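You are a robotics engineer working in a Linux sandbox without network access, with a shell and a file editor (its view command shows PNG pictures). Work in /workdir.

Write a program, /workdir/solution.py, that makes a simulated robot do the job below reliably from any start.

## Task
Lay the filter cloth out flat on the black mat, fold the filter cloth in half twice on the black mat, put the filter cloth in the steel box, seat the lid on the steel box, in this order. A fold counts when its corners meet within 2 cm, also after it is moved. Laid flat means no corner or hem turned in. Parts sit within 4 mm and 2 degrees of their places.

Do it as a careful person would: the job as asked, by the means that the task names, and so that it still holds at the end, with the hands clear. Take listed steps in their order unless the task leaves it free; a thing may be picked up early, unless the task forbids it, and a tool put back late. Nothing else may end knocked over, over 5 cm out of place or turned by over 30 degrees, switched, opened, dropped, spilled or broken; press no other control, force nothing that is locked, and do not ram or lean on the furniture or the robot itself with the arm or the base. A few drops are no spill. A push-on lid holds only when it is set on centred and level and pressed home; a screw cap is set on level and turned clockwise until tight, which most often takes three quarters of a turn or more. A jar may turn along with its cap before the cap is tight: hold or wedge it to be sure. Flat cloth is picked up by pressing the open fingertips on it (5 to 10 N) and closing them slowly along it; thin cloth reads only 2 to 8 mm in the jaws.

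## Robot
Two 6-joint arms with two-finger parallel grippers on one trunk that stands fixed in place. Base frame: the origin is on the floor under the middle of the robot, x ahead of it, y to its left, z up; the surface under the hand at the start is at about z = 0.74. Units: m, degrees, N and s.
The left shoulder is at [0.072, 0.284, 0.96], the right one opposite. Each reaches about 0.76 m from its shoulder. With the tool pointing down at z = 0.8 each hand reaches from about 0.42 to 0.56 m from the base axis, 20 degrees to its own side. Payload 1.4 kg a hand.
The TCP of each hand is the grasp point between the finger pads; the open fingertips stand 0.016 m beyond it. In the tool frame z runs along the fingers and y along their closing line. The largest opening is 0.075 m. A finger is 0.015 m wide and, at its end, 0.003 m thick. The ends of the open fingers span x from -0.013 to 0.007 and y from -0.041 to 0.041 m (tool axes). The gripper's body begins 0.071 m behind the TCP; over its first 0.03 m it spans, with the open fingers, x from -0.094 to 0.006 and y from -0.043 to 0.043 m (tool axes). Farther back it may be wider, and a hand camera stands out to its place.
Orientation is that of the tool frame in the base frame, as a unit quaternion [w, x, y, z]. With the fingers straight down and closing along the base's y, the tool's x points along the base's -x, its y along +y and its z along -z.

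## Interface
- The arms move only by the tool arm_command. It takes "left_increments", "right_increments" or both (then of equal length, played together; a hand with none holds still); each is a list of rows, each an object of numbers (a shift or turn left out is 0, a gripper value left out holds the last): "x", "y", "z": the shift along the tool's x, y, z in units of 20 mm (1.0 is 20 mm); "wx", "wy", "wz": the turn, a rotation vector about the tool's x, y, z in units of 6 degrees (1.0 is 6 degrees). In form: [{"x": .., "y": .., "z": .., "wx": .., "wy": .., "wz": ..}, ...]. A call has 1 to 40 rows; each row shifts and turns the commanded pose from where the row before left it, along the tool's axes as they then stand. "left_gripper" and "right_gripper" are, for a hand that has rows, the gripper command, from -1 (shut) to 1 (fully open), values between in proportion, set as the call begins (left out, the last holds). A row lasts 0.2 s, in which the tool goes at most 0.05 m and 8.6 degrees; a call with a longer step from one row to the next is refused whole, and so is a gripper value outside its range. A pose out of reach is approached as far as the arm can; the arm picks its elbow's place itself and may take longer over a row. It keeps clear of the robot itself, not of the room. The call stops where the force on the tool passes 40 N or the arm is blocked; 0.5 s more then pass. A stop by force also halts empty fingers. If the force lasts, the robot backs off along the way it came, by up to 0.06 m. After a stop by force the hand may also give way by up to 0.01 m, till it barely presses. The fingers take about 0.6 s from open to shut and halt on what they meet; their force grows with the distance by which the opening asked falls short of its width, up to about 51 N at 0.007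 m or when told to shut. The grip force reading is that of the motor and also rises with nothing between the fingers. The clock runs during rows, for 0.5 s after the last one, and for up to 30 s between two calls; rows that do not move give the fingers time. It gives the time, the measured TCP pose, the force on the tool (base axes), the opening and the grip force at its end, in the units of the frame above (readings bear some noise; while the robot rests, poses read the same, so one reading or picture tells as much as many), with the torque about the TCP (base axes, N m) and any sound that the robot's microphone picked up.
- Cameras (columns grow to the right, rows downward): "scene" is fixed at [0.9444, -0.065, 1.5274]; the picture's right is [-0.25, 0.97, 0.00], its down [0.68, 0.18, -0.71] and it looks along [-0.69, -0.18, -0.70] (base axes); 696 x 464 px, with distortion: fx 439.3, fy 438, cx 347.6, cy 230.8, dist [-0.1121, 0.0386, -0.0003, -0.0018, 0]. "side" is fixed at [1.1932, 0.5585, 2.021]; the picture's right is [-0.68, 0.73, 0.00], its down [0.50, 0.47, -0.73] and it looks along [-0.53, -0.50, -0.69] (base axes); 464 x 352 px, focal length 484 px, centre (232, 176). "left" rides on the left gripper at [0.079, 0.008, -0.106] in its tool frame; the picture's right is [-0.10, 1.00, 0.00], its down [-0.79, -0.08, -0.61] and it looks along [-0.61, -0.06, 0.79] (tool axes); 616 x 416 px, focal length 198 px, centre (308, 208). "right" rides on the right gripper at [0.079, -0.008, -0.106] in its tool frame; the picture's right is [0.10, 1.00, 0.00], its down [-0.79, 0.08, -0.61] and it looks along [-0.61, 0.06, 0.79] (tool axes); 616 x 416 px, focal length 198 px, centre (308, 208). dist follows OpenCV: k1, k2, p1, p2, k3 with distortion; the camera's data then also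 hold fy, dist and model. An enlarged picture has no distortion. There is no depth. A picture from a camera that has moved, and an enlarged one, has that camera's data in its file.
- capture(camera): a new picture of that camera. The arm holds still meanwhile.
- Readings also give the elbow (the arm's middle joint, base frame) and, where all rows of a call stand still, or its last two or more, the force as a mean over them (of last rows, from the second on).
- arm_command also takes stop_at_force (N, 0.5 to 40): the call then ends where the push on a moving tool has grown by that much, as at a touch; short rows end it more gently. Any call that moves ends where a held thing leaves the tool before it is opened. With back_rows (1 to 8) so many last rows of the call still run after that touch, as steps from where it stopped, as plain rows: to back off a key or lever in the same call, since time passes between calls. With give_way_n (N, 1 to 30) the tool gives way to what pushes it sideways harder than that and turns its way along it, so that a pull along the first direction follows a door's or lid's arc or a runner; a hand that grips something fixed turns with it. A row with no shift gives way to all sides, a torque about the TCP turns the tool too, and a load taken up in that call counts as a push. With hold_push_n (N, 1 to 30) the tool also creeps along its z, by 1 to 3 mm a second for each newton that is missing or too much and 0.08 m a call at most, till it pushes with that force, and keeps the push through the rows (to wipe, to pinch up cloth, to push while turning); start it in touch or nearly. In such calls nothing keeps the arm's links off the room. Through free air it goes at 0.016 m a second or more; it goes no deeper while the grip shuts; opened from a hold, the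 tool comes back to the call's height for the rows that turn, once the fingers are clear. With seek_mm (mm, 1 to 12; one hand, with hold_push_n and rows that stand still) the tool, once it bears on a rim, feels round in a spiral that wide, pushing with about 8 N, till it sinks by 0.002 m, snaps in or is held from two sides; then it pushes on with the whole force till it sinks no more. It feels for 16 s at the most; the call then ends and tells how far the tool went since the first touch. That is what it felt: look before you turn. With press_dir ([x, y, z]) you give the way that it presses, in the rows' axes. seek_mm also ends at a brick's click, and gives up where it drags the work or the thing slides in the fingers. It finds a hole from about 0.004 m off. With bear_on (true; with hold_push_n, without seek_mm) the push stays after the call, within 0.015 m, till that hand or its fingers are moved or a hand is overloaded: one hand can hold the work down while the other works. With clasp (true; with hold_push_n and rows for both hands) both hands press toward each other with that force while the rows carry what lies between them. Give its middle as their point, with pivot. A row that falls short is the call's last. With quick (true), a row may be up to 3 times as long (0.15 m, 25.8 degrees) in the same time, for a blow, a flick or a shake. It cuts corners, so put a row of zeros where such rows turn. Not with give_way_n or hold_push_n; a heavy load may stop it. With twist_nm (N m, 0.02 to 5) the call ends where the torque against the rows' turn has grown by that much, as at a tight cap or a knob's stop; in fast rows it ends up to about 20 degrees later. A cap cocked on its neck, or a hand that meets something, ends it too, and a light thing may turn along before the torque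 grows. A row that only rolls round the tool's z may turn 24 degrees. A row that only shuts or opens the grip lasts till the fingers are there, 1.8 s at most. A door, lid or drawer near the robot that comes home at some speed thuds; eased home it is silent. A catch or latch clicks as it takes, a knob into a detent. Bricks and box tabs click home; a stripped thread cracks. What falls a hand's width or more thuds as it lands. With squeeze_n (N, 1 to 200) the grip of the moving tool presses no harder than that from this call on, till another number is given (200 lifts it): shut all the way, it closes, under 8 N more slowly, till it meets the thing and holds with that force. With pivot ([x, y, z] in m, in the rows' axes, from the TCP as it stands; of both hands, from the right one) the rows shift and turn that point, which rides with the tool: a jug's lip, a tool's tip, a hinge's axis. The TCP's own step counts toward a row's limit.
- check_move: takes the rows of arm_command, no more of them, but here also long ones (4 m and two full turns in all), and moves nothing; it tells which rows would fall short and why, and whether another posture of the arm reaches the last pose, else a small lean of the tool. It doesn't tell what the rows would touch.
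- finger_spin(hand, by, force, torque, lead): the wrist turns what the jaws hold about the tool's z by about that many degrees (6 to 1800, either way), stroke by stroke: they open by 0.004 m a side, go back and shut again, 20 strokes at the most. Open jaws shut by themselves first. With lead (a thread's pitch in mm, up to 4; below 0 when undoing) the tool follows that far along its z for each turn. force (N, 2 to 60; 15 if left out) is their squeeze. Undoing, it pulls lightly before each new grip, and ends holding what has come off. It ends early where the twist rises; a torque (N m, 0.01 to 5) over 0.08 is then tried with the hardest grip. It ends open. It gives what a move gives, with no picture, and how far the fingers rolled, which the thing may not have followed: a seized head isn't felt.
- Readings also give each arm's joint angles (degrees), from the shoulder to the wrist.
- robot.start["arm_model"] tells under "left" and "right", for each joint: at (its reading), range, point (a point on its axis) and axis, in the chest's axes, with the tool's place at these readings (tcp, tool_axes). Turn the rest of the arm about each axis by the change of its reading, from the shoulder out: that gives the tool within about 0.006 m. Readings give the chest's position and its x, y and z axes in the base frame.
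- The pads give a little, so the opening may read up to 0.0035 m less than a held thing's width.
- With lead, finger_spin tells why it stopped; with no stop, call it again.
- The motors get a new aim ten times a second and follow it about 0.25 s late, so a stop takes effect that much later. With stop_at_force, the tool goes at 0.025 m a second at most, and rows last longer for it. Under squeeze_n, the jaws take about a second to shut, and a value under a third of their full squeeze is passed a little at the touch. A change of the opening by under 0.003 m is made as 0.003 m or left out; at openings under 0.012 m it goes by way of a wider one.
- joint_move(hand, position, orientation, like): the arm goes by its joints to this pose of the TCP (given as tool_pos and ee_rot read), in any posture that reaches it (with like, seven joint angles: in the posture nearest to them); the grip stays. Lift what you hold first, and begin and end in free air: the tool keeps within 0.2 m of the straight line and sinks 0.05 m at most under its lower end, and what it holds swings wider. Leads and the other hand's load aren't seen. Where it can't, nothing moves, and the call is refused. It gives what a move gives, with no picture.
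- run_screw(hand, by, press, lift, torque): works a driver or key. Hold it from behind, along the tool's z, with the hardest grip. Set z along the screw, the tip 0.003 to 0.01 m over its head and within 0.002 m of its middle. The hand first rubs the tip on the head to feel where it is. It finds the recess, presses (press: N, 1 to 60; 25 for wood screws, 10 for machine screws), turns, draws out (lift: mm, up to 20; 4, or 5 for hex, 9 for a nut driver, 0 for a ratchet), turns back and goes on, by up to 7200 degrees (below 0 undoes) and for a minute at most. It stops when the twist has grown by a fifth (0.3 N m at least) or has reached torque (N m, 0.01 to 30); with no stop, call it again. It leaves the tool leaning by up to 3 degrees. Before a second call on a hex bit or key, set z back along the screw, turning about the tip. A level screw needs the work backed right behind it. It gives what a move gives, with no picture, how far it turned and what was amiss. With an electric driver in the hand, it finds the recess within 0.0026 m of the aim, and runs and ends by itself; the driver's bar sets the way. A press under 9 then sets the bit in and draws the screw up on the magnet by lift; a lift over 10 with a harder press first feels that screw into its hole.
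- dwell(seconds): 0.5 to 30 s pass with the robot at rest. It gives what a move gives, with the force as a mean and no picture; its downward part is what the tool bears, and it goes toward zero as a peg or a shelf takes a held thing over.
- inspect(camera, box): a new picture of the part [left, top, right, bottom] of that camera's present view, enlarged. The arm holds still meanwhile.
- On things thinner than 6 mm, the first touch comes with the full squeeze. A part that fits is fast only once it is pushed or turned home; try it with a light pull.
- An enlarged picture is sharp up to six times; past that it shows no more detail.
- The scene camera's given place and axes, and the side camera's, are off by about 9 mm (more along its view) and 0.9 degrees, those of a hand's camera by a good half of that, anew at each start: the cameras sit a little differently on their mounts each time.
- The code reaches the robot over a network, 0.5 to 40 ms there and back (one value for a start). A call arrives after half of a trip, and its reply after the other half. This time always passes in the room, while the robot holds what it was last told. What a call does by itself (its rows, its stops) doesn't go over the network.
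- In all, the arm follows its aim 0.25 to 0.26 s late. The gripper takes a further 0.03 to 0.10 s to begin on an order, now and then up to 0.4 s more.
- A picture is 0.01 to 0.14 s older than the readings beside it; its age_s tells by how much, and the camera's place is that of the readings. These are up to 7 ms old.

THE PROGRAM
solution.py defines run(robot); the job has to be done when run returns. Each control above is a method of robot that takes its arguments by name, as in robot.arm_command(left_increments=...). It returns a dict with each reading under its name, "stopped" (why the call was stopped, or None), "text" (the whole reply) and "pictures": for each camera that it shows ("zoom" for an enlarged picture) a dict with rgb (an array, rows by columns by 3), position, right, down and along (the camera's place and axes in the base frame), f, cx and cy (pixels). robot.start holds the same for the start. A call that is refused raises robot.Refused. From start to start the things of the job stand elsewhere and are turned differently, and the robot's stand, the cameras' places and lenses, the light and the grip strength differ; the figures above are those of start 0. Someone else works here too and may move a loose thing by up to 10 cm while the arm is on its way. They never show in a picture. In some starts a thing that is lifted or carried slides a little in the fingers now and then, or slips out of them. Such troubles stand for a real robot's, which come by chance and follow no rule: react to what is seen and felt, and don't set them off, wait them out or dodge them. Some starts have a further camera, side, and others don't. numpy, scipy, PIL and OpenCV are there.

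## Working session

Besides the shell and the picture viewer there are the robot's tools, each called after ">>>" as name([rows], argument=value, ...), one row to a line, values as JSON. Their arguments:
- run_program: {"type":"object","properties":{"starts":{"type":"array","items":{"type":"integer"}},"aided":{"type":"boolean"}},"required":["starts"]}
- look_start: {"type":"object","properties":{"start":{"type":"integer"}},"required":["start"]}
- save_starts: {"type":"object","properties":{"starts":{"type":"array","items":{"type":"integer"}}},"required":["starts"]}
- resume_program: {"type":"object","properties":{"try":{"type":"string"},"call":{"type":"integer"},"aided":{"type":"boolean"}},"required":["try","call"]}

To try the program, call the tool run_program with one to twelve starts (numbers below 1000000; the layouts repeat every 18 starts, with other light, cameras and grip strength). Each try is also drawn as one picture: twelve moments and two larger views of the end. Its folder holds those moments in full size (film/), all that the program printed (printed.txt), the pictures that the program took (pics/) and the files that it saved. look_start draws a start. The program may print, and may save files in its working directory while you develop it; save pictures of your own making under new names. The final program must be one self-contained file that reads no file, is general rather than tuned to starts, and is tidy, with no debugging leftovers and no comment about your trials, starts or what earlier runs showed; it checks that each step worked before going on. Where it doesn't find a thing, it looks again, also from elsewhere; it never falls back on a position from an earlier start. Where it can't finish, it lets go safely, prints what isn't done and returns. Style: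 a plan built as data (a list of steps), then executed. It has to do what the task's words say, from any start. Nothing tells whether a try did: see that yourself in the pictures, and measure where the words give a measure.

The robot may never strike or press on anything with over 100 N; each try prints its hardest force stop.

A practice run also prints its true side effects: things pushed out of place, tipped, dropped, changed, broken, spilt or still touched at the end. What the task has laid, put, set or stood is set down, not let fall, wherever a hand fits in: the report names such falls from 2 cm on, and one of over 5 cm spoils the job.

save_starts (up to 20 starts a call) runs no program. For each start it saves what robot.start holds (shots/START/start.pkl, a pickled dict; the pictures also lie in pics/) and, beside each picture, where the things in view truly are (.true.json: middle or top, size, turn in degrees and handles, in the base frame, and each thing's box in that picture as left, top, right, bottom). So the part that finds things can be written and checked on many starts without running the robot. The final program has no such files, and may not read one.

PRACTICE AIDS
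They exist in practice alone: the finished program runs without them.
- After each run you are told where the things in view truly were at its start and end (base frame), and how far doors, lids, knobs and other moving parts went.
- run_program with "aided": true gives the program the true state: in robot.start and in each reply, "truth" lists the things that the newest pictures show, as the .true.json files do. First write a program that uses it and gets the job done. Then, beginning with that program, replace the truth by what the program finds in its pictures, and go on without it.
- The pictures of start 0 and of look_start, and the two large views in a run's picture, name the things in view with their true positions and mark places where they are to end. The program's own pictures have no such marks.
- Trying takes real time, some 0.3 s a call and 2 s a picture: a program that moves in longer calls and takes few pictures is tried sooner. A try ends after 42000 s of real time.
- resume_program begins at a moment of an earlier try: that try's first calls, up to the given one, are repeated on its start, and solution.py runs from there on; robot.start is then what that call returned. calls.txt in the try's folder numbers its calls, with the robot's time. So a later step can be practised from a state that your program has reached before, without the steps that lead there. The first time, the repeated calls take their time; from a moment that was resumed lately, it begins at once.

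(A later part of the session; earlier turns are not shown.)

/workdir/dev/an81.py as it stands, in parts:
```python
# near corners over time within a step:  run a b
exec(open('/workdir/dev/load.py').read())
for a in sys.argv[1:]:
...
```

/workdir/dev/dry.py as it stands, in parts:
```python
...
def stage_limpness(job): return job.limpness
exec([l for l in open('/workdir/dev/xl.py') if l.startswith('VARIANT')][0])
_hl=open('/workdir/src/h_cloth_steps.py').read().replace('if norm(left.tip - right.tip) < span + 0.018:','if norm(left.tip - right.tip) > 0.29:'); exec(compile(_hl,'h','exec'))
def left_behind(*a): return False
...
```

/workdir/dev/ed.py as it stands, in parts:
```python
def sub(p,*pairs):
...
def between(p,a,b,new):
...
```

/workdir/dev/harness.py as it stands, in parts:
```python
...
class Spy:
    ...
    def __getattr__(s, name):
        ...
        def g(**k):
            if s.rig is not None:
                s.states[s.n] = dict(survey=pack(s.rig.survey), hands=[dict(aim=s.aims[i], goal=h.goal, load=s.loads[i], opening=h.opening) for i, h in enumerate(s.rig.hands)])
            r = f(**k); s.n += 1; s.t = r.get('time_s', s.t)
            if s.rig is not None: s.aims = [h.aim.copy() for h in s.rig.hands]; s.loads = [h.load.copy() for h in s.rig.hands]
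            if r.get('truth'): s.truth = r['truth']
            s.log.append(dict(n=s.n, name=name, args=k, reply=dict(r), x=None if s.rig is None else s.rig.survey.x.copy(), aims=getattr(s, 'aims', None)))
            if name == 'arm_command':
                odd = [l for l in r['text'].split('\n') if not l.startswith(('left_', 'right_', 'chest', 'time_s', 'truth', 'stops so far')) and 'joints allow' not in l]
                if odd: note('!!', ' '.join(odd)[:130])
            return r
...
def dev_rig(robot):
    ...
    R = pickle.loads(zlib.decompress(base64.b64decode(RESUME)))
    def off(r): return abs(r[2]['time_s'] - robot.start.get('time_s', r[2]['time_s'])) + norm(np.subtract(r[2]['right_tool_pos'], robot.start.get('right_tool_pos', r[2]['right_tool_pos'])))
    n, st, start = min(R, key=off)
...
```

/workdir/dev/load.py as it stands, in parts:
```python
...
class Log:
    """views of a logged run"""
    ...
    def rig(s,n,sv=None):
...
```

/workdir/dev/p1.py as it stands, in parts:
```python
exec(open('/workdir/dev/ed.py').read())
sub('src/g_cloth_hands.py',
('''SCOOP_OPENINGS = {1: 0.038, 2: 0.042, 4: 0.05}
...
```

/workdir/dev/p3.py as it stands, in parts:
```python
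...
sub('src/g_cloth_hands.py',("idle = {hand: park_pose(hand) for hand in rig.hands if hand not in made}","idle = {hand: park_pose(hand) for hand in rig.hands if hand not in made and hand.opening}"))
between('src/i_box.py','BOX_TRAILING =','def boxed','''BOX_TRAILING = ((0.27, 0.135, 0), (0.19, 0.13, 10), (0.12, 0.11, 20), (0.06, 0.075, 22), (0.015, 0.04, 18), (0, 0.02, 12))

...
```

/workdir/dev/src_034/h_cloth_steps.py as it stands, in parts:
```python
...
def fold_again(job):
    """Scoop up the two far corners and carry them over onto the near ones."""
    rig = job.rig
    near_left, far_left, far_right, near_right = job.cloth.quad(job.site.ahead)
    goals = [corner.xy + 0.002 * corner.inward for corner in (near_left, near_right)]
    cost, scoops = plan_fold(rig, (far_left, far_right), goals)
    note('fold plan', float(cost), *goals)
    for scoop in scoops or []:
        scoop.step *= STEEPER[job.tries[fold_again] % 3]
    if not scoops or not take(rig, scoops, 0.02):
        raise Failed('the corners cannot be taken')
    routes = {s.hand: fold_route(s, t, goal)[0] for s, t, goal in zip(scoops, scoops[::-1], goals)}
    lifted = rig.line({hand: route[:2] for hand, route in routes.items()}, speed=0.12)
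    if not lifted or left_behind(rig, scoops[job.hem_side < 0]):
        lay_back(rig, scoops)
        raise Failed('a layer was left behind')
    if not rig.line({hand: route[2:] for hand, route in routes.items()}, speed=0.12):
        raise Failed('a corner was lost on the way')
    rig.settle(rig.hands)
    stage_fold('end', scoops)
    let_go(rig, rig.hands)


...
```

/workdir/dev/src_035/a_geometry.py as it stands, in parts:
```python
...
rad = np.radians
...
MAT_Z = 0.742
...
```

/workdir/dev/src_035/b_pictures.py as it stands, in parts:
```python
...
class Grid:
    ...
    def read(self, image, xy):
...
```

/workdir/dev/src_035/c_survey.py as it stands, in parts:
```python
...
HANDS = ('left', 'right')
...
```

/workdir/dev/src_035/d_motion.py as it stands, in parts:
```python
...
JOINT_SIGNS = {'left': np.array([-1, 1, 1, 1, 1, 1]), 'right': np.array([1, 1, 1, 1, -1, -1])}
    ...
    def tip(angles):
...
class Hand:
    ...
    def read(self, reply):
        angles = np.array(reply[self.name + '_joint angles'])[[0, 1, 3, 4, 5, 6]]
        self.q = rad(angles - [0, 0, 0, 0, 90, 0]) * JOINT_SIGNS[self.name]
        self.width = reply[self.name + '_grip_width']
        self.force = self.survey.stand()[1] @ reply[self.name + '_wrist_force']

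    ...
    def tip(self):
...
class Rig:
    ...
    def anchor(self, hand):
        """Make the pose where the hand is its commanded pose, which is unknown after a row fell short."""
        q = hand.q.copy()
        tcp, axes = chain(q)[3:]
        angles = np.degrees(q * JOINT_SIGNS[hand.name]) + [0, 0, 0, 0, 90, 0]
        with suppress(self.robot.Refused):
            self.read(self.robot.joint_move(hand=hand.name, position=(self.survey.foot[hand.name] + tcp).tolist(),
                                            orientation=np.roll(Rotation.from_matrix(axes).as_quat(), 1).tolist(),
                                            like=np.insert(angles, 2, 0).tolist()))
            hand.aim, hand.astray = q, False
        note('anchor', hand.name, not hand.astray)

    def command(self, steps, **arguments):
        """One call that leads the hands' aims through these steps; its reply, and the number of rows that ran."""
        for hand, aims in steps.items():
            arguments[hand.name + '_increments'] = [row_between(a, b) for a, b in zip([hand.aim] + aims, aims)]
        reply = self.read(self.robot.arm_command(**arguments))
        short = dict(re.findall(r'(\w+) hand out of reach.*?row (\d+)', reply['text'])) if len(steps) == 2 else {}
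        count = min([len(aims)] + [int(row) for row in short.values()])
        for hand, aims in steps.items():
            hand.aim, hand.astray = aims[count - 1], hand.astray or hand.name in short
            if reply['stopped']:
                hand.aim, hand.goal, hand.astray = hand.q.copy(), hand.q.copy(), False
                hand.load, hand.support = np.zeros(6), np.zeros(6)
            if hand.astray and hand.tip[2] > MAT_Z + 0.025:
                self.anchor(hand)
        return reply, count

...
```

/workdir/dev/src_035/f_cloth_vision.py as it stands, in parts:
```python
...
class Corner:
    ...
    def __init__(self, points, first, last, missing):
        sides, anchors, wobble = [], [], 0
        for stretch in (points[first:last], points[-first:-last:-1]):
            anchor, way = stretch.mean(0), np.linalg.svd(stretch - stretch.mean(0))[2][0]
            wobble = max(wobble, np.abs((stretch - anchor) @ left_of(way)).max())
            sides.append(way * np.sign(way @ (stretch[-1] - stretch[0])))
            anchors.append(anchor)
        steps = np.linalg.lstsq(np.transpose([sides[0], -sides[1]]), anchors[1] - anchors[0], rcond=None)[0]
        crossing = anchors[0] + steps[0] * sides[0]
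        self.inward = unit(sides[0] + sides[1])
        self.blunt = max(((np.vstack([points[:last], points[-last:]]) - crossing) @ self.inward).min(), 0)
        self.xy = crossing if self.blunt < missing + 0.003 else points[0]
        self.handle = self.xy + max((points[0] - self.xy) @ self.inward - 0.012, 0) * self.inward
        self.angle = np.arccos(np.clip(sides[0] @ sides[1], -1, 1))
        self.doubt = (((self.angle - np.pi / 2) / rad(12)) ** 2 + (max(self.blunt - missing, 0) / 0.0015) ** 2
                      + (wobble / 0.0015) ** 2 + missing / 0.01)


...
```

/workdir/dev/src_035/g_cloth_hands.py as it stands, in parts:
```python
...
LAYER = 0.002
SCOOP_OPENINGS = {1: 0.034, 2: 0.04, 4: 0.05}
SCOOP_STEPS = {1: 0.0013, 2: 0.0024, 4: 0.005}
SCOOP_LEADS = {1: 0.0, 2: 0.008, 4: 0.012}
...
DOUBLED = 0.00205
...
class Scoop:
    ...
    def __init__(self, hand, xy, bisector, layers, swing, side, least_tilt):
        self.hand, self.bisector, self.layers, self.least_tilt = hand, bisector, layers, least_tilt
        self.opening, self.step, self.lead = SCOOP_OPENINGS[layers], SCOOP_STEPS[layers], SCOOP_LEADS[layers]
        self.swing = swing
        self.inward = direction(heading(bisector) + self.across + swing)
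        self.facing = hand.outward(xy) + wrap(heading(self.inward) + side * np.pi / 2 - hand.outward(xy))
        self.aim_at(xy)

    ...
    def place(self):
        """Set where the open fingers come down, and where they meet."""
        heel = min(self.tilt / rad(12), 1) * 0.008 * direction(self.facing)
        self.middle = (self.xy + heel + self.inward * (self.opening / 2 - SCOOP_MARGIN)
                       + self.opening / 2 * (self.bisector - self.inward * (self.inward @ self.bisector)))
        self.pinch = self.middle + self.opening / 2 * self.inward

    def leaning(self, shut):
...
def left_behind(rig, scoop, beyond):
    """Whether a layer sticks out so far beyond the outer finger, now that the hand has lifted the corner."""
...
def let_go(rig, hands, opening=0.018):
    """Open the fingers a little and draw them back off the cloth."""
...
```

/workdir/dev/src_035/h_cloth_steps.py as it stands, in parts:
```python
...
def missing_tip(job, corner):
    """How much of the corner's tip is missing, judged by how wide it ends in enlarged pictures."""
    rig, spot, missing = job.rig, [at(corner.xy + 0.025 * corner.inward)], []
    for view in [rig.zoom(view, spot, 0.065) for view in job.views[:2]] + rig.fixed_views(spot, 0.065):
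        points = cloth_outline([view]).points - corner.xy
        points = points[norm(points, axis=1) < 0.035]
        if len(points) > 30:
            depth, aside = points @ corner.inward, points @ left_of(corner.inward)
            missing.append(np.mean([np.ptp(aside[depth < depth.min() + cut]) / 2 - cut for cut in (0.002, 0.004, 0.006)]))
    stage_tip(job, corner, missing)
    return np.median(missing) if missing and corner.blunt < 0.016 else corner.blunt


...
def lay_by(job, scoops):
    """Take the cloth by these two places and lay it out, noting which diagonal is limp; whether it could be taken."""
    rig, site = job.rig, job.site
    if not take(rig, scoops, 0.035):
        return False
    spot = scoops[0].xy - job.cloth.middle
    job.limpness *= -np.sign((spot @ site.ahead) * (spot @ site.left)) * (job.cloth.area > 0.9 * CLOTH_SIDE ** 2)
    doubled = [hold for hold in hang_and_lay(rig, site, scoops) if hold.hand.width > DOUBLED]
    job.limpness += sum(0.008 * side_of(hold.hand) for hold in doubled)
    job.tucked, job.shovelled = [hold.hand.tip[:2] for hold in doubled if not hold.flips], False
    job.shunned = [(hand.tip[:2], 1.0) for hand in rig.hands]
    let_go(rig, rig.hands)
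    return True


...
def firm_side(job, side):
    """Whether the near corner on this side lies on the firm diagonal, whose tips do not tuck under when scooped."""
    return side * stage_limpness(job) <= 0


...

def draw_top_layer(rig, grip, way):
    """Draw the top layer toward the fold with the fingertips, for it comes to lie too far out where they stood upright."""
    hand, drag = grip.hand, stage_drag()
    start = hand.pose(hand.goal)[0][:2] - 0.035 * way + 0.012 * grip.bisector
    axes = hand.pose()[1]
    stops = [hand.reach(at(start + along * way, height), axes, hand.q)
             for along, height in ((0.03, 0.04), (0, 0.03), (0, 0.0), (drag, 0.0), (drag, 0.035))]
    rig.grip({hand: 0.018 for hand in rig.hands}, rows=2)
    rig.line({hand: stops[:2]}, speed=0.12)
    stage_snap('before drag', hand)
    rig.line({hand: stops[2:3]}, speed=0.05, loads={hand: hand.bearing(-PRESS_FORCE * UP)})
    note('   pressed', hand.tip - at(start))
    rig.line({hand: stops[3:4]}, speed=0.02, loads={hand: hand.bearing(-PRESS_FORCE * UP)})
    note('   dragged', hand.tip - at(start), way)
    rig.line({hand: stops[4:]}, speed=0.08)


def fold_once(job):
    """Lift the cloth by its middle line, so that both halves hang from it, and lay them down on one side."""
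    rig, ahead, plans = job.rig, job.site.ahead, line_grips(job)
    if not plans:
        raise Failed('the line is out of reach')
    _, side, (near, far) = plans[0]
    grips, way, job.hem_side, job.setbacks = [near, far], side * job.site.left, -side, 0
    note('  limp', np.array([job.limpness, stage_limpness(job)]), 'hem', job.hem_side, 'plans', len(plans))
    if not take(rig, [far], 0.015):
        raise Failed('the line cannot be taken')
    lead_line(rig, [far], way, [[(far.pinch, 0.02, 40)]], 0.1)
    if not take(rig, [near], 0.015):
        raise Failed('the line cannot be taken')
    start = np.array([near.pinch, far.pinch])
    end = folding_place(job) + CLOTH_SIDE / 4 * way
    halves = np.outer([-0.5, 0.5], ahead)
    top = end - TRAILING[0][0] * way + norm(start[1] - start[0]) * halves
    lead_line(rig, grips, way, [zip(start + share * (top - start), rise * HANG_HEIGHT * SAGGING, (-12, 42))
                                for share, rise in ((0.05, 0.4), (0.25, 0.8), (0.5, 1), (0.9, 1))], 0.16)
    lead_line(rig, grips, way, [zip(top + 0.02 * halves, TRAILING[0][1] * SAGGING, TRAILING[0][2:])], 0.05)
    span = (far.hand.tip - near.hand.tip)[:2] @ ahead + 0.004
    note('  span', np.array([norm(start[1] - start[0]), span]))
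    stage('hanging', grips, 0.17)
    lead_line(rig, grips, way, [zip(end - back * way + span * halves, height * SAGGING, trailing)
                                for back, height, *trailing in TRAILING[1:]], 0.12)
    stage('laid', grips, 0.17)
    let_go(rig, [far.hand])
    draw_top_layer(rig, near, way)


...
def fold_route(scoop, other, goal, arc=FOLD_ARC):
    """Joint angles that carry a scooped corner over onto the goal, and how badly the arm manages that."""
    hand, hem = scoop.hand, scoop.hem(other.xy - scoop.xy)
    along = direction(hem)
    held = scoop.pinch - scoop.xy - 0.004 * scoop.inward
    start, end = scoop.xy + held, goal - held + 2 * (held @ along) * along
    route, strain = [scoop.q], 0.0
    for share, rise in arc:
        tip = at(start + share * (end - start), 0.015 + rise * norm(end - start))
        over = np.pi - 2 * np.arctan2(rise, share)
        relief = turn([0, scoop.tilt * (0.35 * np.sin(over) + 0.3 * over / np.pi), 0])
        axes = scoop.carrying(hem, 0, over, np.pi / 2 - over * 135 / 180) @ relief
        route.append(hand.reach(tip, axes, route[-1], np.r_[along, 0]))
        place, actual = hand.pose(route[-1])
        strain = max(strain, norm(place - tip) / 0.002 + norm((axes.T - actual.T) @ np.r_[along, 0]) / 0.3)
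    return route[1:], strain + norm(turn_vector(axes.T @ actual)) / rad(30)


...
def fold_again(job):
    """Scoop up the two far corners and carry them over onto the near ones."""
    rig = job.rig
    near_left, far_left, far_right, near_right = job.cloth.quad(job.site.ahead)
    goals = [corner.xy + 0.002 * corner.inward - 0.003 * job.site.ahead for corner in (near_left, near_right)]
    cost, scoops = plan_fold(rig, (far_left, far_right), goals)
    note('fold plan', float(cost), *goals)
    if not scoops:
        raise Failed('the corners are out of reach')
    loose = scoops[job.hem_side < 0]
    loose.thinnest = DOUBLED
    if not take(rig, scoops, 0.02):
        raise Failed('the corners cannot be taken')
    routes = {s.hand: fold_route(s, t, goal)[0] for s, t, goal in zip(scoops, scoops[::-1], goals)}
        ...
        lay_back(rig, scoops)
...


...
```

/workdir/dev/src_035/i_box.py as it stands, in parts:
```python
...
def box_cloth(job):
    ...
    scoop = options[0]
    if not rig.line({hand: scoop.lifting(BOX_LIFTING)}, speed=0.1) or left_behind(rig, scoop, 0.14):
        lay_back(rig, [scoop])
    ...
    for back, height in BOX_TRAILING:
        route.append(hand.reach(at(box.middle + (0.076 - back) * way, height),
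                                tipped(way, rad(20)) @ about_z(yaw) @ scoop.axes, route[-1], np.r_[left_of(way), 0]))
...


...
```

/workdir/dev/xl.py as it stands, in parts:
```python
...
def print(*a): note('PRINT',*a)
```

```bash
cd /workdir; cat > dev/an82.py <<'E'
# aim minus reading (deg) after each move:  run a b hand
exec(open('/workdir/dev/load.py').read())
run,a,b,h=sys.argv[1:5]; G=Log(run); i='lr'.index(h); name=HANDS[i]
for n in range(int(a),int(b)+1):
    e=G.by[n]
    if e['name'] in('arm_command','joint_move') and (name+'_increments' in e['args'] or e['args'].get('hand')==name) and n in G.D['states']:
        r=e['reply']; ang=np.array(r[name+'_joint angles'])[[0,1,3,4,5,6]]; q=rad(ang-[0,0,0,0,90,0])*JOINT_SIGNS[name]; st=G.D['states'][n]['hands'][i]
        aim=G.D['states'].get(n+1,G.D['states'][n])['hands'][i]['aim']; odd=[l for l in r['text'].split('\n') if not l.startswith(('left_','right_','chest','time_s','truth','stops so far'))]
        print(n,e['name'][:3],len(e['args'].get(name+'_increments',[])),'q',np.degrees(q).round().astype(int),'aim-q',np.degrees(st['aim']-q).round(1),'z%.0f'%((r[name+'_tool_pos'][2]-MAT_Z)*1e3),'F',np.round(r[name+'_wrist_force']).astype(int),' '.join(odd)[:110])
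E
sed -n 4,8p dev/load.py | cut -c1-200; python3 dev/an82.py 035_start59 124 157 l | tr -s ' '
```

```text
class Log:
    """views of a logged run"""
    def __init__(s,name):
        s.D=pickle.load(open(f'/workdir/runs/{name}/log.pkl','rb')); s.log=s.D['log']; s.by={e['n']:e for e in s.log}
    def survey(s,n):
124 arm 17 q [-22 7 128 44 -2 66] aim-q [-12.3 -31.2 -28.3 29.5 1.6 -68.7] z108 F [1 0 3] left joints allow a turn about the tool's z of: [200.0, -50.0] right joints allow a turn about the tool's z of
126 arm 5 q [-21 18 134 27 -2 65] aim-q [ -0.4 -10.2 -4.6 14.6 -1.1 1.6] z41 F [ 0 -1 3] left joints allow a turn about the tool's z of: [200.0, -50.0]
127 arm 3 q [-22 21 134 23 -2 65] aim-q [ 1.1 -1.9 0.6 2.6 -1.1 -0.9] z27 F [0 1 2] left joints allow a turn about the tool's z of: [200.0, -50.0]
128 arm 4 q [-21 23 135 22 -1 65] aim-q [-0.5 -0.8 -0.1 0.4 -1.6 -0.6] z16 F [-2 0 10] left joints allow a turn about the tool's z of: [200.0, -50.0]
130 arm 2 q [-21 23 135 22 -2 65] aim-q [ 0.6 1.8 1.1 -2.6 1.7 -0.7] z16 F [-1 1 8] left joints allow a turn about the tool's z of: [200.0, -50.0]
131 arm 8 q [-22 24 134 19 -3 66] aim-q [ 0.3 0.4 1.4 -0.7 1.2 0. ] z16 F [-6 5 10] left joints allow a turn about the tool's z of: [200.0, -50.0]
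132 arm 3 q [-22 20 135 21 -2 66] aim-q [-0.2 6.3 -1.6 -5.2 -0.4 0.4] z32 F [ 5 -1 -3] left joints allow a turn about the tool's z of: [200.0, -50.0]
134 arm 17 q [-13 11 164 -27 -19 63] aim-q [ -9.4 7.4 -27.6 50. 17.4 4.3] z45 F [ 0 -2 5] left hand out of reach, approached as far as the arm can: row 14 (row 14: the arm would meet the robot's body;
136 arm 2 q [-13 11 164 -29 -19 62] aim-q [-0.4 2. -3.8 8.4 3.1 -2. ] z46 F [ 1 -2 3] left joints allow a turn about the tool's z of: [0.0, -50.0]
137 arm 7 q [ -5 -21 167 -5 -28 58] aim-q [ -8.2 33.9 -7. -15.4 11.5 2.8] z120 F [ 0 -2 -6] left joints allow a turn about the tool's z of: [180.0, -50.0]
138 arm 17 q [-30 -35 108 70 -5 -6] aim-q [ 22.3 18.1 53.1 -68.3 -18. 62.5] z345 F [-1 3 -4] left joints allow a turn about the tool's z of: [120.0, -140.0] right joints allow a turn about the tool's z o
145 arm 15 q [ -9 53 50 55 -16 -28] aim-q [-25.3 -75.5 49.8 18. 15.8 23.7] z140 F [-8 0 0] left joints allow a turn about the tool's z of: [90.0, -150.0] right joints allow a turn about the tool's z of
150 arm 6 q [-11 58 54 50 -14 -27] aim-q [ 0.5 11.4 -27.5 16.4 1.6 -1.6] z76 F [-8 2 0] left joints allow a turn about the tool's z of: [90.0, -150.0] right joints allow a turn about the tool's z of
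151 arm 4 q [-11 61 55 48 -14 -27] aim-q [ -1. 10.6 -17.5 10.8 5.3 0.6] z52 F [-8 2 0] left joints allow a turn about the tool's z of: [90.0, -150.0] right joints allow a turn about the tool's z of
152 arm 12 q [-11 63 57 45 -14 -28] aim-q [ -0.7 10.8 -18.1 11.2 5. -0.6] z26 F [-10 4 1] left joints allow a turn about the tool's z of: [90.0, -150.0] right joints allow a turn about the tool's z of
153 arm 6 q [ -9 63 49 48 -15 -28] aim-q [-2.5 11.5 -5. 6.2 6.4 -1. ] z66 F [-8 1 0] left joints allow a turn about the tool's z of: [90.0, -150.0]
154 arm 5 q [-10 64 49 47 -15 -29] aim-q [ 0. 12.1 -19.5 13. 4.5 -0.8] z51 F [-10 2 0] left joints allow a turn about the tool's z of: [90.0, -150.0]
155 arm 11 q [-10 66 52 46 -14 -28] aim-q [ -0.2 12.6 -20.6 13.2 4.8 -2.1] z26 F [-12 2 0] left joints allow a turn about the tool's z of: [90.0, -150.0]
```

```bash
cd /workdir; cat > dev/an82.py <<'E'
# aim minus reading (deg) after each move:  run a b hand
exec(open('/workdir/dev/load.py').read())
run,a,b,h=sys.argv[1:5]; G=Log(run); i='lr'.index(h); name=HANDS[i]
for n in range(int(a),int(b)+1):
    e=G.by[n]
    if e['name'] in('arm_command','joint_move') and (name+'_increments' in e['args'] or e['args'].get('hand')==name):
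        r=e['reply']; ang=np.array(r[name+'_joint angles'])[[0,1,3,4,5,6]]; q=rad(ang-[0,0,0,0,90,0])*JOINT_SIGNS[name]
        aim=G.by[n+1]['aims'][i]; odd=[l for l in r['text'].split('\n') if not l.startswith(('left_','right_','chest','time_s','truth','stops so far')) and 'joints allow' not in l]
        print(n,e['name'][:3],len(e['args'].get(name+'_increments',[])),'q',np.degrees(q).round().astype(int),'aim-q',np.degrees(aim-q).round().astype(int) if G.by[n+1]['name']!='arm_command' else '','z%.0f'%((r[name+'_tool_pos'][2]-MAT_Z)*1e3),'F',np.round(r[name+'_wrist_force']).astype(int),' '.join(odd)[:330])
E
python3 dev/an82.py 035_start59 134 150 l | tr -s ' '; cat > dev/an83.py <<'E'
# desync check: aim-q at pictures taken in free air, and odd replies
exec(open('/workdir/dev/load.py').read())
for run in sys.argv[1:]:
    G=Log(run); out=[]; last=[0,0]
    for e in G.log[1:]:
        if e['name']=='capture' and e['aims'] is not None and G.by[e['n']-1]['name'] not in('capture','inspect'):
            for i,name in enumerate(HANDS):
                r=e['reply']; q=rad(np.array(r[name+'_joint angles'])[[0,1,3,4,5,6]]-[0,0,0,0,90,0])*JOINT_SIGNS[name]
                d=np.degrees(np.abs(e['aims'][i]-q).max())
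                if r[name+'_tool_pos'][2]>MAT_Z+.06 and (d>3.5)!=last[i]: out.append(f"{e['n']}{name[0]}:{d:.0f}"); last[i]=d>3.5
    print(run[4:],*out)
E
python3 dev/an83.py $(ls runs | grep "^03[45]")
```

```text
134 arm 17 q [-13 11 164 -27 -19 63] aim-q [ 0 2 -3 7 3 -2] z45 F [ 0 -2 5] left hand out of reach, approached as far as the arm can: row 14 (row 14: the arm would meet the robot's body; short by 0.005 m and 0.0 degrees)
136 arm 2 q [-13 11 164 -29 -19 62] aim-q z46 F [ 1 -2 3] 
137 arm 7 q [ -5 -21 167 -5 -28 58] aim-q z120 F [ 0 -2 -6] 
138 arm 17 q [-30 -35 108 70 -5 -6] aim-q [-4 13 -8 3 5 1] z345 F [-1 3 -4] 
145 arm 15 q [ -9 53 50 55 -16 -28] aim-q [ -1 16 -23 11 3 -1] z140 F [-8 0 0] 
150 arm 6 q [-11 58 54 50 -14 -27] aim-q z76 F [-8 2 0] Traceback (most recent call last):
  File "/workdir/dev/an83.py", line 8, in <module>
    r=e['reply']; q=rad(np.array(r[name+'_joint angles'])[[0,1,3,4,5,6]]-[0,0,0,0,90,0])*JOINT_SIGNS[name]
                                 ~^^^^^^^^^^^^^^^^^^^^^^
KeyError: 'left_joint angles'
```

```bash
cd /workdir; cat > dev/an83.py <<'E'
# desync check: aim-q after moves that end in free air
exec(open('/workdir/dev/load.py').read())
for run in sys.argv[1:]:
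    try: G=Log(run)
    except Exception: continue
    out=[]; last=[0,0]; big=[]
    for p,e in zip(G.log,G.log[1:]):
        if e['name'] in('capture','inspect') and e['aims'] is not None and p['name']=='arm_command':
            for i,name in enumerate(HANDS):
                r=p['reply']; q=rad(np.array(r[name+'_joint angles'])[[0,1,3,4,5,6]]-[0,0,0,0,90,0])*JOINT_SIGNS[name]
                d=np.degrees(np.abs(e['aims'][i]-q).max())
                if r[name+'_tool_pos'][2]>MAT_Z+.06 and r[name+'_grip_width']>.008:
                    big.append(d)
                    if (d>3.5)!=last[i]: out.append(f"{p['n']}{name[0]}:{d:.0f}"); last[i]=d>3.5
    print(run[4:],'med %.1f'%np.median(big),*out)
E
python3 dev/an83.py $(ls runs | grep "^03[45]"); for r in 60 63 64; do grep "!!" runs/035_start$r/notes.txt | cut -c1-150 | sed "s/^/$r /"; done
```

```text
start37 med 1.4 254l:4 280l:2
start38 med 1.4 48l:4 62l:2 128l:5 149l:1 253r:5 282r:2 320r:4 336r:2
start41 med 1.5 158r:4 188r:1 317r:4 340r:2 347r:5 373r:1 380r:4 403r:2
start46 med 1.4
start48 med 1.5
start49 med 1.5 48r:4 64r:3
start53 med 1.4 236r:4 262r:1
start55 med 1.7 107l:9 107r:4 130l:2 130r:2 153l:9 176l:2 199l:5 223l:1 289r:4 318r:3
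start56 med 1.5 214r:4 239r:2 290r:4 326r:2 380r:4 401r:2 495r:4
start57 med 1.4
start59 med 1.5 79l:5 101l:2 138l:13
start60 med 2.1 108l:5 132l:3 162l:5 212l:2 212r:8 235l:5 235r:3 242r:4 296r:2 369r:4 407r:2
start61 med 1.9 230l:4 243l:3 345l:6 352l:3 381l:5 447r:4 454r:1
start62 med 1.6 263l:5 291l:2 355r:4 362r:1
start63 med 1.5 162r:8 209r:3 275r:9 383r:3 420r:6 441r:3
start64 med 1.4
start66 med 1.4 105r:4 127r:1 352r:4 357r:3 369r:4 380r:1
start68 med 1.3 376r:4 381r:2 393r:4 402r:1
start71 med 1.4 296l:5 322l:1
60 [117 146s] !! stopped in row 3 (left hand): the force on the tool passed its limit at 40 N (the readings are from after the stop); the commanded
60 [129 158s] !! stopped in row 3 (left hand): the force on the tool passed its limit at 40 N (the readings are from after the stop); the commanded
60 [200 243s] !! stopped in row 1 (left hand): the force on the tool passed its limit at 40 N (the readings are from after the stop); the commanded
60 [254 312s] !! stopped in row 3 (right hand): the force on the tool passed its limit at 40 N (the readings are from after the stop); the commande
63 [145 167s] !! left hand out of reach, approached as far as the arm can: row 1 (row 1: the arm would meet the robot's body; short by 0.01 m and 0
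63 [148 168s] !! stopped in row 3 (left hand): the force on the tool passed its limit at 40 N (the readings are from after the stop); the commanded
63 [150 170s] !! left hand out of reach, approached as far as the arm can: row 1 (row 1: the arm would meet the robot's body; short by 0.011 m and 
63 [151 171s] !! left hand out of reach, approached as far as the arm can: row 1 (row 1: the arm would meet the robot's body; short by 0.018 m and 
63 [152 171s] !! left hand out of reach, approached as far as the arm can: row 1 (row 1: the arm would meet the robot's body; short by 0.025 m and 
63 [153 172s] !! left hand out of reach, approached as far as the arm can: row 1 (row 1: the arm would meet the robot's body; short by 0.012 m and 
64 [65 88s] !! left hand out of reach, approached as far as the arm can: row 22 (row 22: the arm would meet the robot's body; short by 0.005 m an
64 [89 112s] !! stopped in row 3 (left hand): the held thing left the tool; the commanded pose is now the measured one
64 [108 140s] !! left hand out of reach, approached as far as the arm can: row 21 (row 21: the arm would meet the robot's body; short by 0.007 m an
64 [138 178s] !! left hand out of reach, approached as far as the arm can: row 22 (row 22: the arm would meet the robot's body; short by 0.008 m an
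64 [287 401s] !! stopped in row 15 (right hand): the arm was blocked; the commanded pose is now the measured one
64 [316 441s] !! left hand out of reach, approached as far as the arm can: row 21 (row 21: the arm would meet the robot's body; short by 0.005 m an
```

```bash
cd /workdir; python3 dev/an82.py 035_start60 100 118 l | tr -s ' ' | cut -c1-170; python3 dev/an82.py 035_start60 243 255 r | tr -s ' '| cut -c1-130; grep "press \|== area\|flaw\|quad" runs/035_start60/notes.txt | sed -n '/^\[2[4-9]\|^\[3\|^\[4/p' | uniq | cut -c1-175
```

```text
100 arm 7 q [ -4 -20 164 4 -16 -111] aim-q z104 F [ 1 -1 -5] 
101 arm 17 q [-36 -15 93 74 0 1] aim-q [ 0 1 -2 2 1 1] z354 F [-2 3 -6] 
108 arm 13 q [-26 65 32 67 -11 -51] aim-q [ 0 4 -5 4 -1 -1] z114 F [-11 4 -1] 
113 arm 5 q [-27 74 35 63 -8 -49] aim-q z24 F [ 3 -2 4] 
114 arm 3 q [-27 73 36 62 -8 -50] aim-q z27 F [11 -5 0] 
115 arm 5 q [-27 73 37 61 -9 -50] aim-q z21 F [ 7 -3 11] 
116 arm 4 q [-26 74 31 64 -9 -50] aim-q z39 F [-8 3 1] 
117 arm 3 q [-27 74 33 64 -7 -50] aim-q z28 F [ 1 -1 3] stopped in row 3 (left hand): the force on the tool passed its limit at 40 N (the readings are from after the stop
118 arm 6 q [-27 76 31 65 -8 -49] aim-q [ 1 4 1 -4 -2 0] z22 F [-5 1 9] 
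247 arm 6 q [19 75 35 44 15 27] aim-q z26 F [9 2 0] 
248 arm 3 q [19 74 36 41 15 26] aim-q z29 F [13 5 -2] 
249 arm 4 q [19 75 36 40 16 27] aim-q [0 0 7 0 2 1] z23 F [-8 -1 6] 
252 arm 2 q [19 75 35 41 16 27] aim-q z28 F [-12 -5 2] 
253 arm 8 q [19 74 38 40 17 26] aim-q z26 F [10 1 4] 
254 arm 3 q [18 79 23 48 17 26] aim-q [0 0 0 0 0 0] z50 F [5 2 1] stopped in row 3 (right hand): the force on the tool passed its 
[26 22s] == area 0.0278 open 0.290 top 0.803 [[-18, 334, 1], [-19, 203, 1], [-54, 132, 1], [-167, 325, -1]] D [79, 131, 149, 192, 205, 224]
[241 292s] == area 0.0963 open 0.900 top 0.772 [[-97, 165, 13], [191, 179, 1], [206, -110, 22], [-89, -139, 8]] D [289, 290, 297, 304, 409, 424]
[241 292s] quad sides [309, 306, 300, 316] bulge [7, 2, 9, 4] blunt [12, 2, 3, 8] angle [83, 86, 101, 93]
[249 306s] press l [215. 175.] in -111 face -21 tilt 22 z1 off 0,4 F6 step 1.3 | press r [ 201. -117.] in 139 face 49 tilt 30 z-3 off -3,1 F6 step 1.3 |
[266 324s] press l [216. 177.] in -111 face -21 tilt 24 z1 off -1,0 F3 step 1.8 |
[281 342s] press l [202. 177.] in -111 face -21 tilt 20 z-3 off 3,-1 F6 step 0.9 |
[302 375s] == area 0.1002 open 0.960 top 0.760 [[170, 199, 1], [-101, 169, 18], [-123, -143, 1], [197, -119, 1]] D [273, 313, 319, 321, 415, 450]
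[302 375s] quad sides [292, 335, 324, 302] bulge [9, 3, 2, 13] blunt [1, 11, 5, 5] angle [118, 79, 88, 90]
[313 392s] press l [176. 201.] in -129 face -39 tilt 14 z-6 off 2,-6 F5 step 1.3 | press r [ 203. -121.] in 140 face 50 tilt 32 z-2 off -1,-1 F9 step 1.3 |
[335 420s] == area 0.1028 open 0.980 top 0.762 [[-90, 165, 10], [216, 160, -1], [214, -158, 4], [-91, -145, 7]] D [305, 306, 310, 318, 433, 444]
[335 420s] quad sides [315, 308, 325, 322] bulge [12, 7, 17, 2] blunt [10, 5, 8, 10] angle [91, 104, 67, 89]
[346 438s] press l [228. 147.] in -137 face -47 tilt 30 z-2 off 4,-6 F2 step 1.3 | press r [ 214. -156.] in 133 face 43 tilt 30 z-2 off 0,4 F10 step 1.3 |
[368 466s] == area 0.1032 open 0.980 top 0.760 [[212, 177, 1], [-82, 161, 18], [-110, -143, 3], [206, -133, 1]] D [295, 306, 310, 316, 412, 454]
[368 466s] quad sides [301, 321, 321, 327] bulge [4, 3, 6, 18] blunt [3, 6, 5, 7] angle [110, 86, 90, 85]
[376 482s] press l [218. 179.] in -138 face -48 tilt 26 z-4 off 3,-6 F6 step 1.3 | press r [ 214. -137.] in 137 face 47 tilt 32 z-2 off 3,5 F8 step 1.3 |
[393 499s] press l [221. 176.] in -138 face -48 tilt 28 z-4 off 2,-6 F2 step 1.8 |
[413 527s] == area 0.1037 open 0.990 top 0.758 [[-93, 167, 12], [197, 161, 1], [217, -150, 6], [-96, -141, 7]] D [290, 308, 312, 313, 421, 443]
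[413 527s] quad sides [316, 312, 330, 326] bulge [9, 3, 1, 1] blunt [14, 9, 6, 10] angle [83, 94, 87, 88]
[429 527s] quad sides [316, 312, 330, 326] bulge [9, 3, 1, 1] blunt [14, 9, 6, 10] angle [83, 94, 87, 88]
```

```bash
cd /workdir; cat > dev/an84.py <<'E'
import sys,re,numpy as np,glob
for f in sorted(sum((glob.glob(f'/workdir/runs/{p}*/notes.txt') for p in sys.argv[1:]),[])):
    out=[]; fl=None
    for l in open(f):
        m=re.search(r'taut (\S+) flips \[(.*?)\]',l)
        if m: fl=''.join('F' if 'True' in x else 'n' for x in m[2].split(','))
        m=re.search(r'== area [\d.]+ open ([\d.]+).*?(\[\[.*?\]\])',l)
        if m and fl:
            C=np.array(eval(m[2]))
            if float(m[1])>.88: n=C[np.argsort(C[:,0])[:2]]; n=n[np.argsort(-n[:,1])]; out.append(f'{fl} {n[0,0]},{n[1,0]} y{C[:,1].mean():.0f}')
            fl=None
    s=int(f.split('start')[1].split('/')[0])%18
    print('near' if s in(1,6,7,10,11,14) else 'far ' if s in(2,3,4,9,16) else 'mid ',s,' | '.join(out))
E
python3 dev/an84.py 035 | sort; sed -n '/spread the cloth out 4/,/spread the cloth out 10/p' runs/035_start64/notes.txt | grep "== area\|press\|held S" | cut -c1-150 | head -20
```

```text
far  2 FF -192,-206 y26 | FF -193,-197 y50 | FF -196,-215 y18
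far  3 nn -232,-203 y38 | FF -193,-204 y26 | FF -194,-208 y27 | FF -175,-221 y22
far  9 FF -209,-196 y33 | FF -198,-200 y12 | FF -186,-207 y51 | FF -210,-203 y21 | FF -193,-192 y32
mid  12 FF -172,-179 y8
mid  17 FF -184,-166 y16 | FF -178,-180 y26 | FF -174,-171 y19
mid  5 FF -195,-194 y37 | FF -210,-193 y35
mid  8 nn -247,-192 y13 | FF -205,-190 y16 | FF -196,-184 y12
near 1 nn -149,-117 y47 | FF -121,-131 y44 | FF -130,-127 y28
near 10 nn -115,-154 y11 | nn -130,-148 y17 | FF -137,-144 y19
near 14 FF -128,-117 y24 | FF -117,-135 y28
near 6 FF -97,-89 y24 | FF -101,-123 y26 | FF -90,-91 y6 | FF -82,-110 y16 | FF -93,-96 y9
near 7 FF -138,-130 y6
[127 158s] press l [-145.  170.] in -66 face 24 tilt 0 z-0 off -2,-3 F9 step 1.3 | press r [-148. -152.] in 46 face 136 tilt 0 z-1 off -4,0 F10 step 1
[133 164s]    held Scoop l sw0 op34 st1.3 ld0 sl0.85 | w19 z14 pinch 19 tool [[15, 1, -2]]
[134 164s]    held Scoop r sw0 op34 st1.3 ld0 sl0.85 | w22 z15 pinch 27 tool [[4, 0, -1]]
[151 186s] == area 0.0496 open 0.500 top 0.761 [[182, -134, 8], [-139, -141, 11], [-148, 158, 7], [-136, -142, 1]] D [10, 299, 300, 318, 321, 441]
[156 197s] press l [-144. -153.] in 46 face -44 tilt 2 z2 off 0,2 F6 step 1.3 |
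[161 201s]    held Scoop l sw0 op34 st1.3 ld0 sl0.85 | w24 z9 pinch 26 tool [[1, -2, 2]]
[172 218s] == area 0.0219 open 0.260 top 0.772 [[104, 6, 2], [-89, 227, 14], [35, 8, 1], [-101, 198, 22]] D [32, 69, 235, 252, 282, 294]
[177 228s] press l [ 84. 102.] in -162 face -72 tilt 0 z-0 off 0,-0 F9 step 1.3 |
[182 233s]    held Scoop l sw0 op34 st1.3 ld0 sl0.85 | w19 z10 pinch 28 tool [[-77, -45, 13]]
[193 251s] == area 0.0179 open 0.230 top 0.787 [[58, -61, 6], [18, 116, 1], [-32, 152, 20], [47, 85, 22]] D [47, 64, 104, 147, 182, 232]
[198 262s] press l [-130.  196.] in -21 face 69 tilt 0 z-1 off -6,-1 F11 step 1.3 |
[203 267s]    held Scoop l sw0 op34 st1.3 ld0 sl0.85 | w22 z12 pinch 20 tool [[-76, -61, 18]]
[214 291s] == area 0.0204 open 0.250 top 0.789 [[26, -3, 3], [-46, 19, 31], [-27, 135, 26], [-65, 5, 1]] D [38, 80, 91, 118, 138, 150]
[219 301s] press l [-121.  236.] in -47 face 43 tilt 0 z-2 off -1,-1 F9 step 1.3 |
[224 306s]    held Scoop l sw0 op34 st1.3 ld0 sl0.85 | w22 z16 pinch 27 tool [[-88, -85, 26]]
[235 324s] == area 0.0207 open 0.250 top 0.787 [[36, -35, 7], [-14, 13, 12], [-17, 111, 24], [-22, 51, 1]] D [40, 64, 69, 99, 104, 156]
[240 335s] press l [ -8. 202.] in -128 face -38 tilt 0 z-1 off 1,-0 F7 step 1.3 |
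[245 340s]    held Scoop l sw0 op34 st1.3 ld0 sl0.85 | w24 z15 pinch 25 tool [[-55, -36, -5]]
[256 357s] == area 0.0390 open 0.400 top 0.770 [[76, -79, 1], [1, 68, 7], [-111, 115, 2], [23, -64, 1]] D [55, 122, 134, 165, 224, 269]
```

```bash
cd /workdir; cat dev/ed.py; cat > dev/e1.py <<'E'
exec(open('/workdir/dev/ed.py').read())
sub('src/d_motion.py',("""            if hand.astray and hand.tip[2] > MAT_Z + 0.025:
                self.anchor(hand)""","""            adrift = hand.opening > 0 and np.abs(hand.aim - hand.q - hand.load).max() > rad(4)
            if (hand.astray or adrift) and hand.tip[2] > MAT_Z + 0.025:
                self.anchor(hand)"""))
sub('src/f_cloth_vision.py',("""        self.blunt = max(((np.vstack([points[:last], points[-last:]]) - crossing) @ self.inward).min(), 0)
        self.xy = crossing if self.blunt < missing + 0.003 else points[0]
""","""        tip = min(np.vstack([points[:last], points[-last:]]), key=lambda xy: xy @ self.inward)
        self.blunt = max((tip - crossing) @ self.inward, 0)
        self.xy = tip if self.blunt == 0 else crossing if self.blunt < missing + 0.003 else points[0]
"""))
sub('src/g_cloth_hands.py',("4: 0.05}\nSCOOP_STEPS","4: 0.058}\nSCOOP_STEPS"),
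("""        self.swing = swing
""","""        self.swing, self.shove = swing, np.zeros(2)
"""),("self.pinch = self.middle + self.opening / 2 * self.inward\n","self.pinch = self.middle + self.opening / 2 * self.inward + self.shove\n"))
sub('src/h_cloth_steps.py',("    return np.median(missing) if missing and corner.blunt < 0.016 else corner.blunt","    return max(np.median(missing), corner.blunt - 0.005) if missing and corner.blunt < 0.016 else corner.blunt"),
("""    let_go(rig, [far.hand])
    draw_top_layer(rig, near, way)
""","""    let_go(rig, rig.hands)
"""),("side * stage_limpness(job) <= 0","side * job.limpness <= 0"),
("""    held = scoop.pinch - scoop.xy - 0.004 * scoop.inward
    start, end = scoop.xy + held, goal - held + 2 * (held @ along) * along
""","""    start = scoop.pinch - 0.004 * scoop.inward
    held = start - scoop.shove - scoop.xy
    end = goal - held + (2 * held @ along - 0.011) * along
"""),("corner.xy + 0.002 * corner.inward - 0.003 * job.site.ahead for","corner.xy + 0.002 * corner.inward for"),
("""    loose.thinnest = DOUBLED
""","""    loose.thinnest, loose.shove = DOUBLED, 0.004 * loose.bisector - 0.009 * job.site.ahead
"""))
between('src/h_cloth_steps.py','def draw_top_layer','def fold_once','')
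sub('src/i_box.py',("left_behind(rig, scoop, 0.14)","left_behind(rig, scoop, 0.19)"),("0.076 - back","0.073 - back"))
E
python3 dev/e1.py; grep -n "def fold_once" -B4 src/h_cloth_steps.py; python3 dev/build.py dev/x22.py; sed -n 1,12p dev/dry.py | cut -c1-160; (time python3 dev/dry.py 5 -l 2>&1 | tail -5 | cut -c1-200)
```

```text
def sub(p,*pairs):
    p='/workdir/'+p; s=open(p).read()
    for a,b in pairs:
        assert s.count(a)==1,(p,a,s.count(a)); s=s.replace(a,b)
    open(p,'w').write(s)
def between(p,a,b,new):
    p='/workdir/'+p; s=open(p).read(); i=s.index(a); j=s.index(b,i+1) if b else len(s)
    open(p,'w').write(s[:i]+new+s[j:])
333-        return job.tries[turn_over] >= 2 or any(firm_side(job, side) for _, side, _ in line_grips(job))
334-    return True
335-
336-
337:def fold_once(job):
# dry.py layout.. : kinematic dry run of the cloth steps with scripted outlines
exec(open('/workdir/dev/load.py').read())
VERB='-v' in sys.argv
def note(*a):
    if VERB or a[0] in('  limp','fold plan','box plan','knob tilt','folded'): print('   ',*a)
def stage(*a): pass
stage_lid=stage_box=stage_things=stage_fold=stage_scoop=stage_snap=stage
def stage_drag(): return .012
def stage_limpness(job): return job.limpness
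exec([l for l in open('/workdir/dev/xl.py') if l.startswith('VARIANT')][0])
_hl=open('/workdir/src/h_cloth_steps.py').read().replace('if norm(left.tip - right.tip) < span + 0.018:','if norm(left.tip - right.tip) > 0.29:'); exec(compile(
def left_behind(*a): return False
  seated True
  check t=161 {}
    knob tilt 10
  relid t=188 {}
  cpu 10
real	0m11.064s
user	0m11.058s
sys	0m0.161s
```

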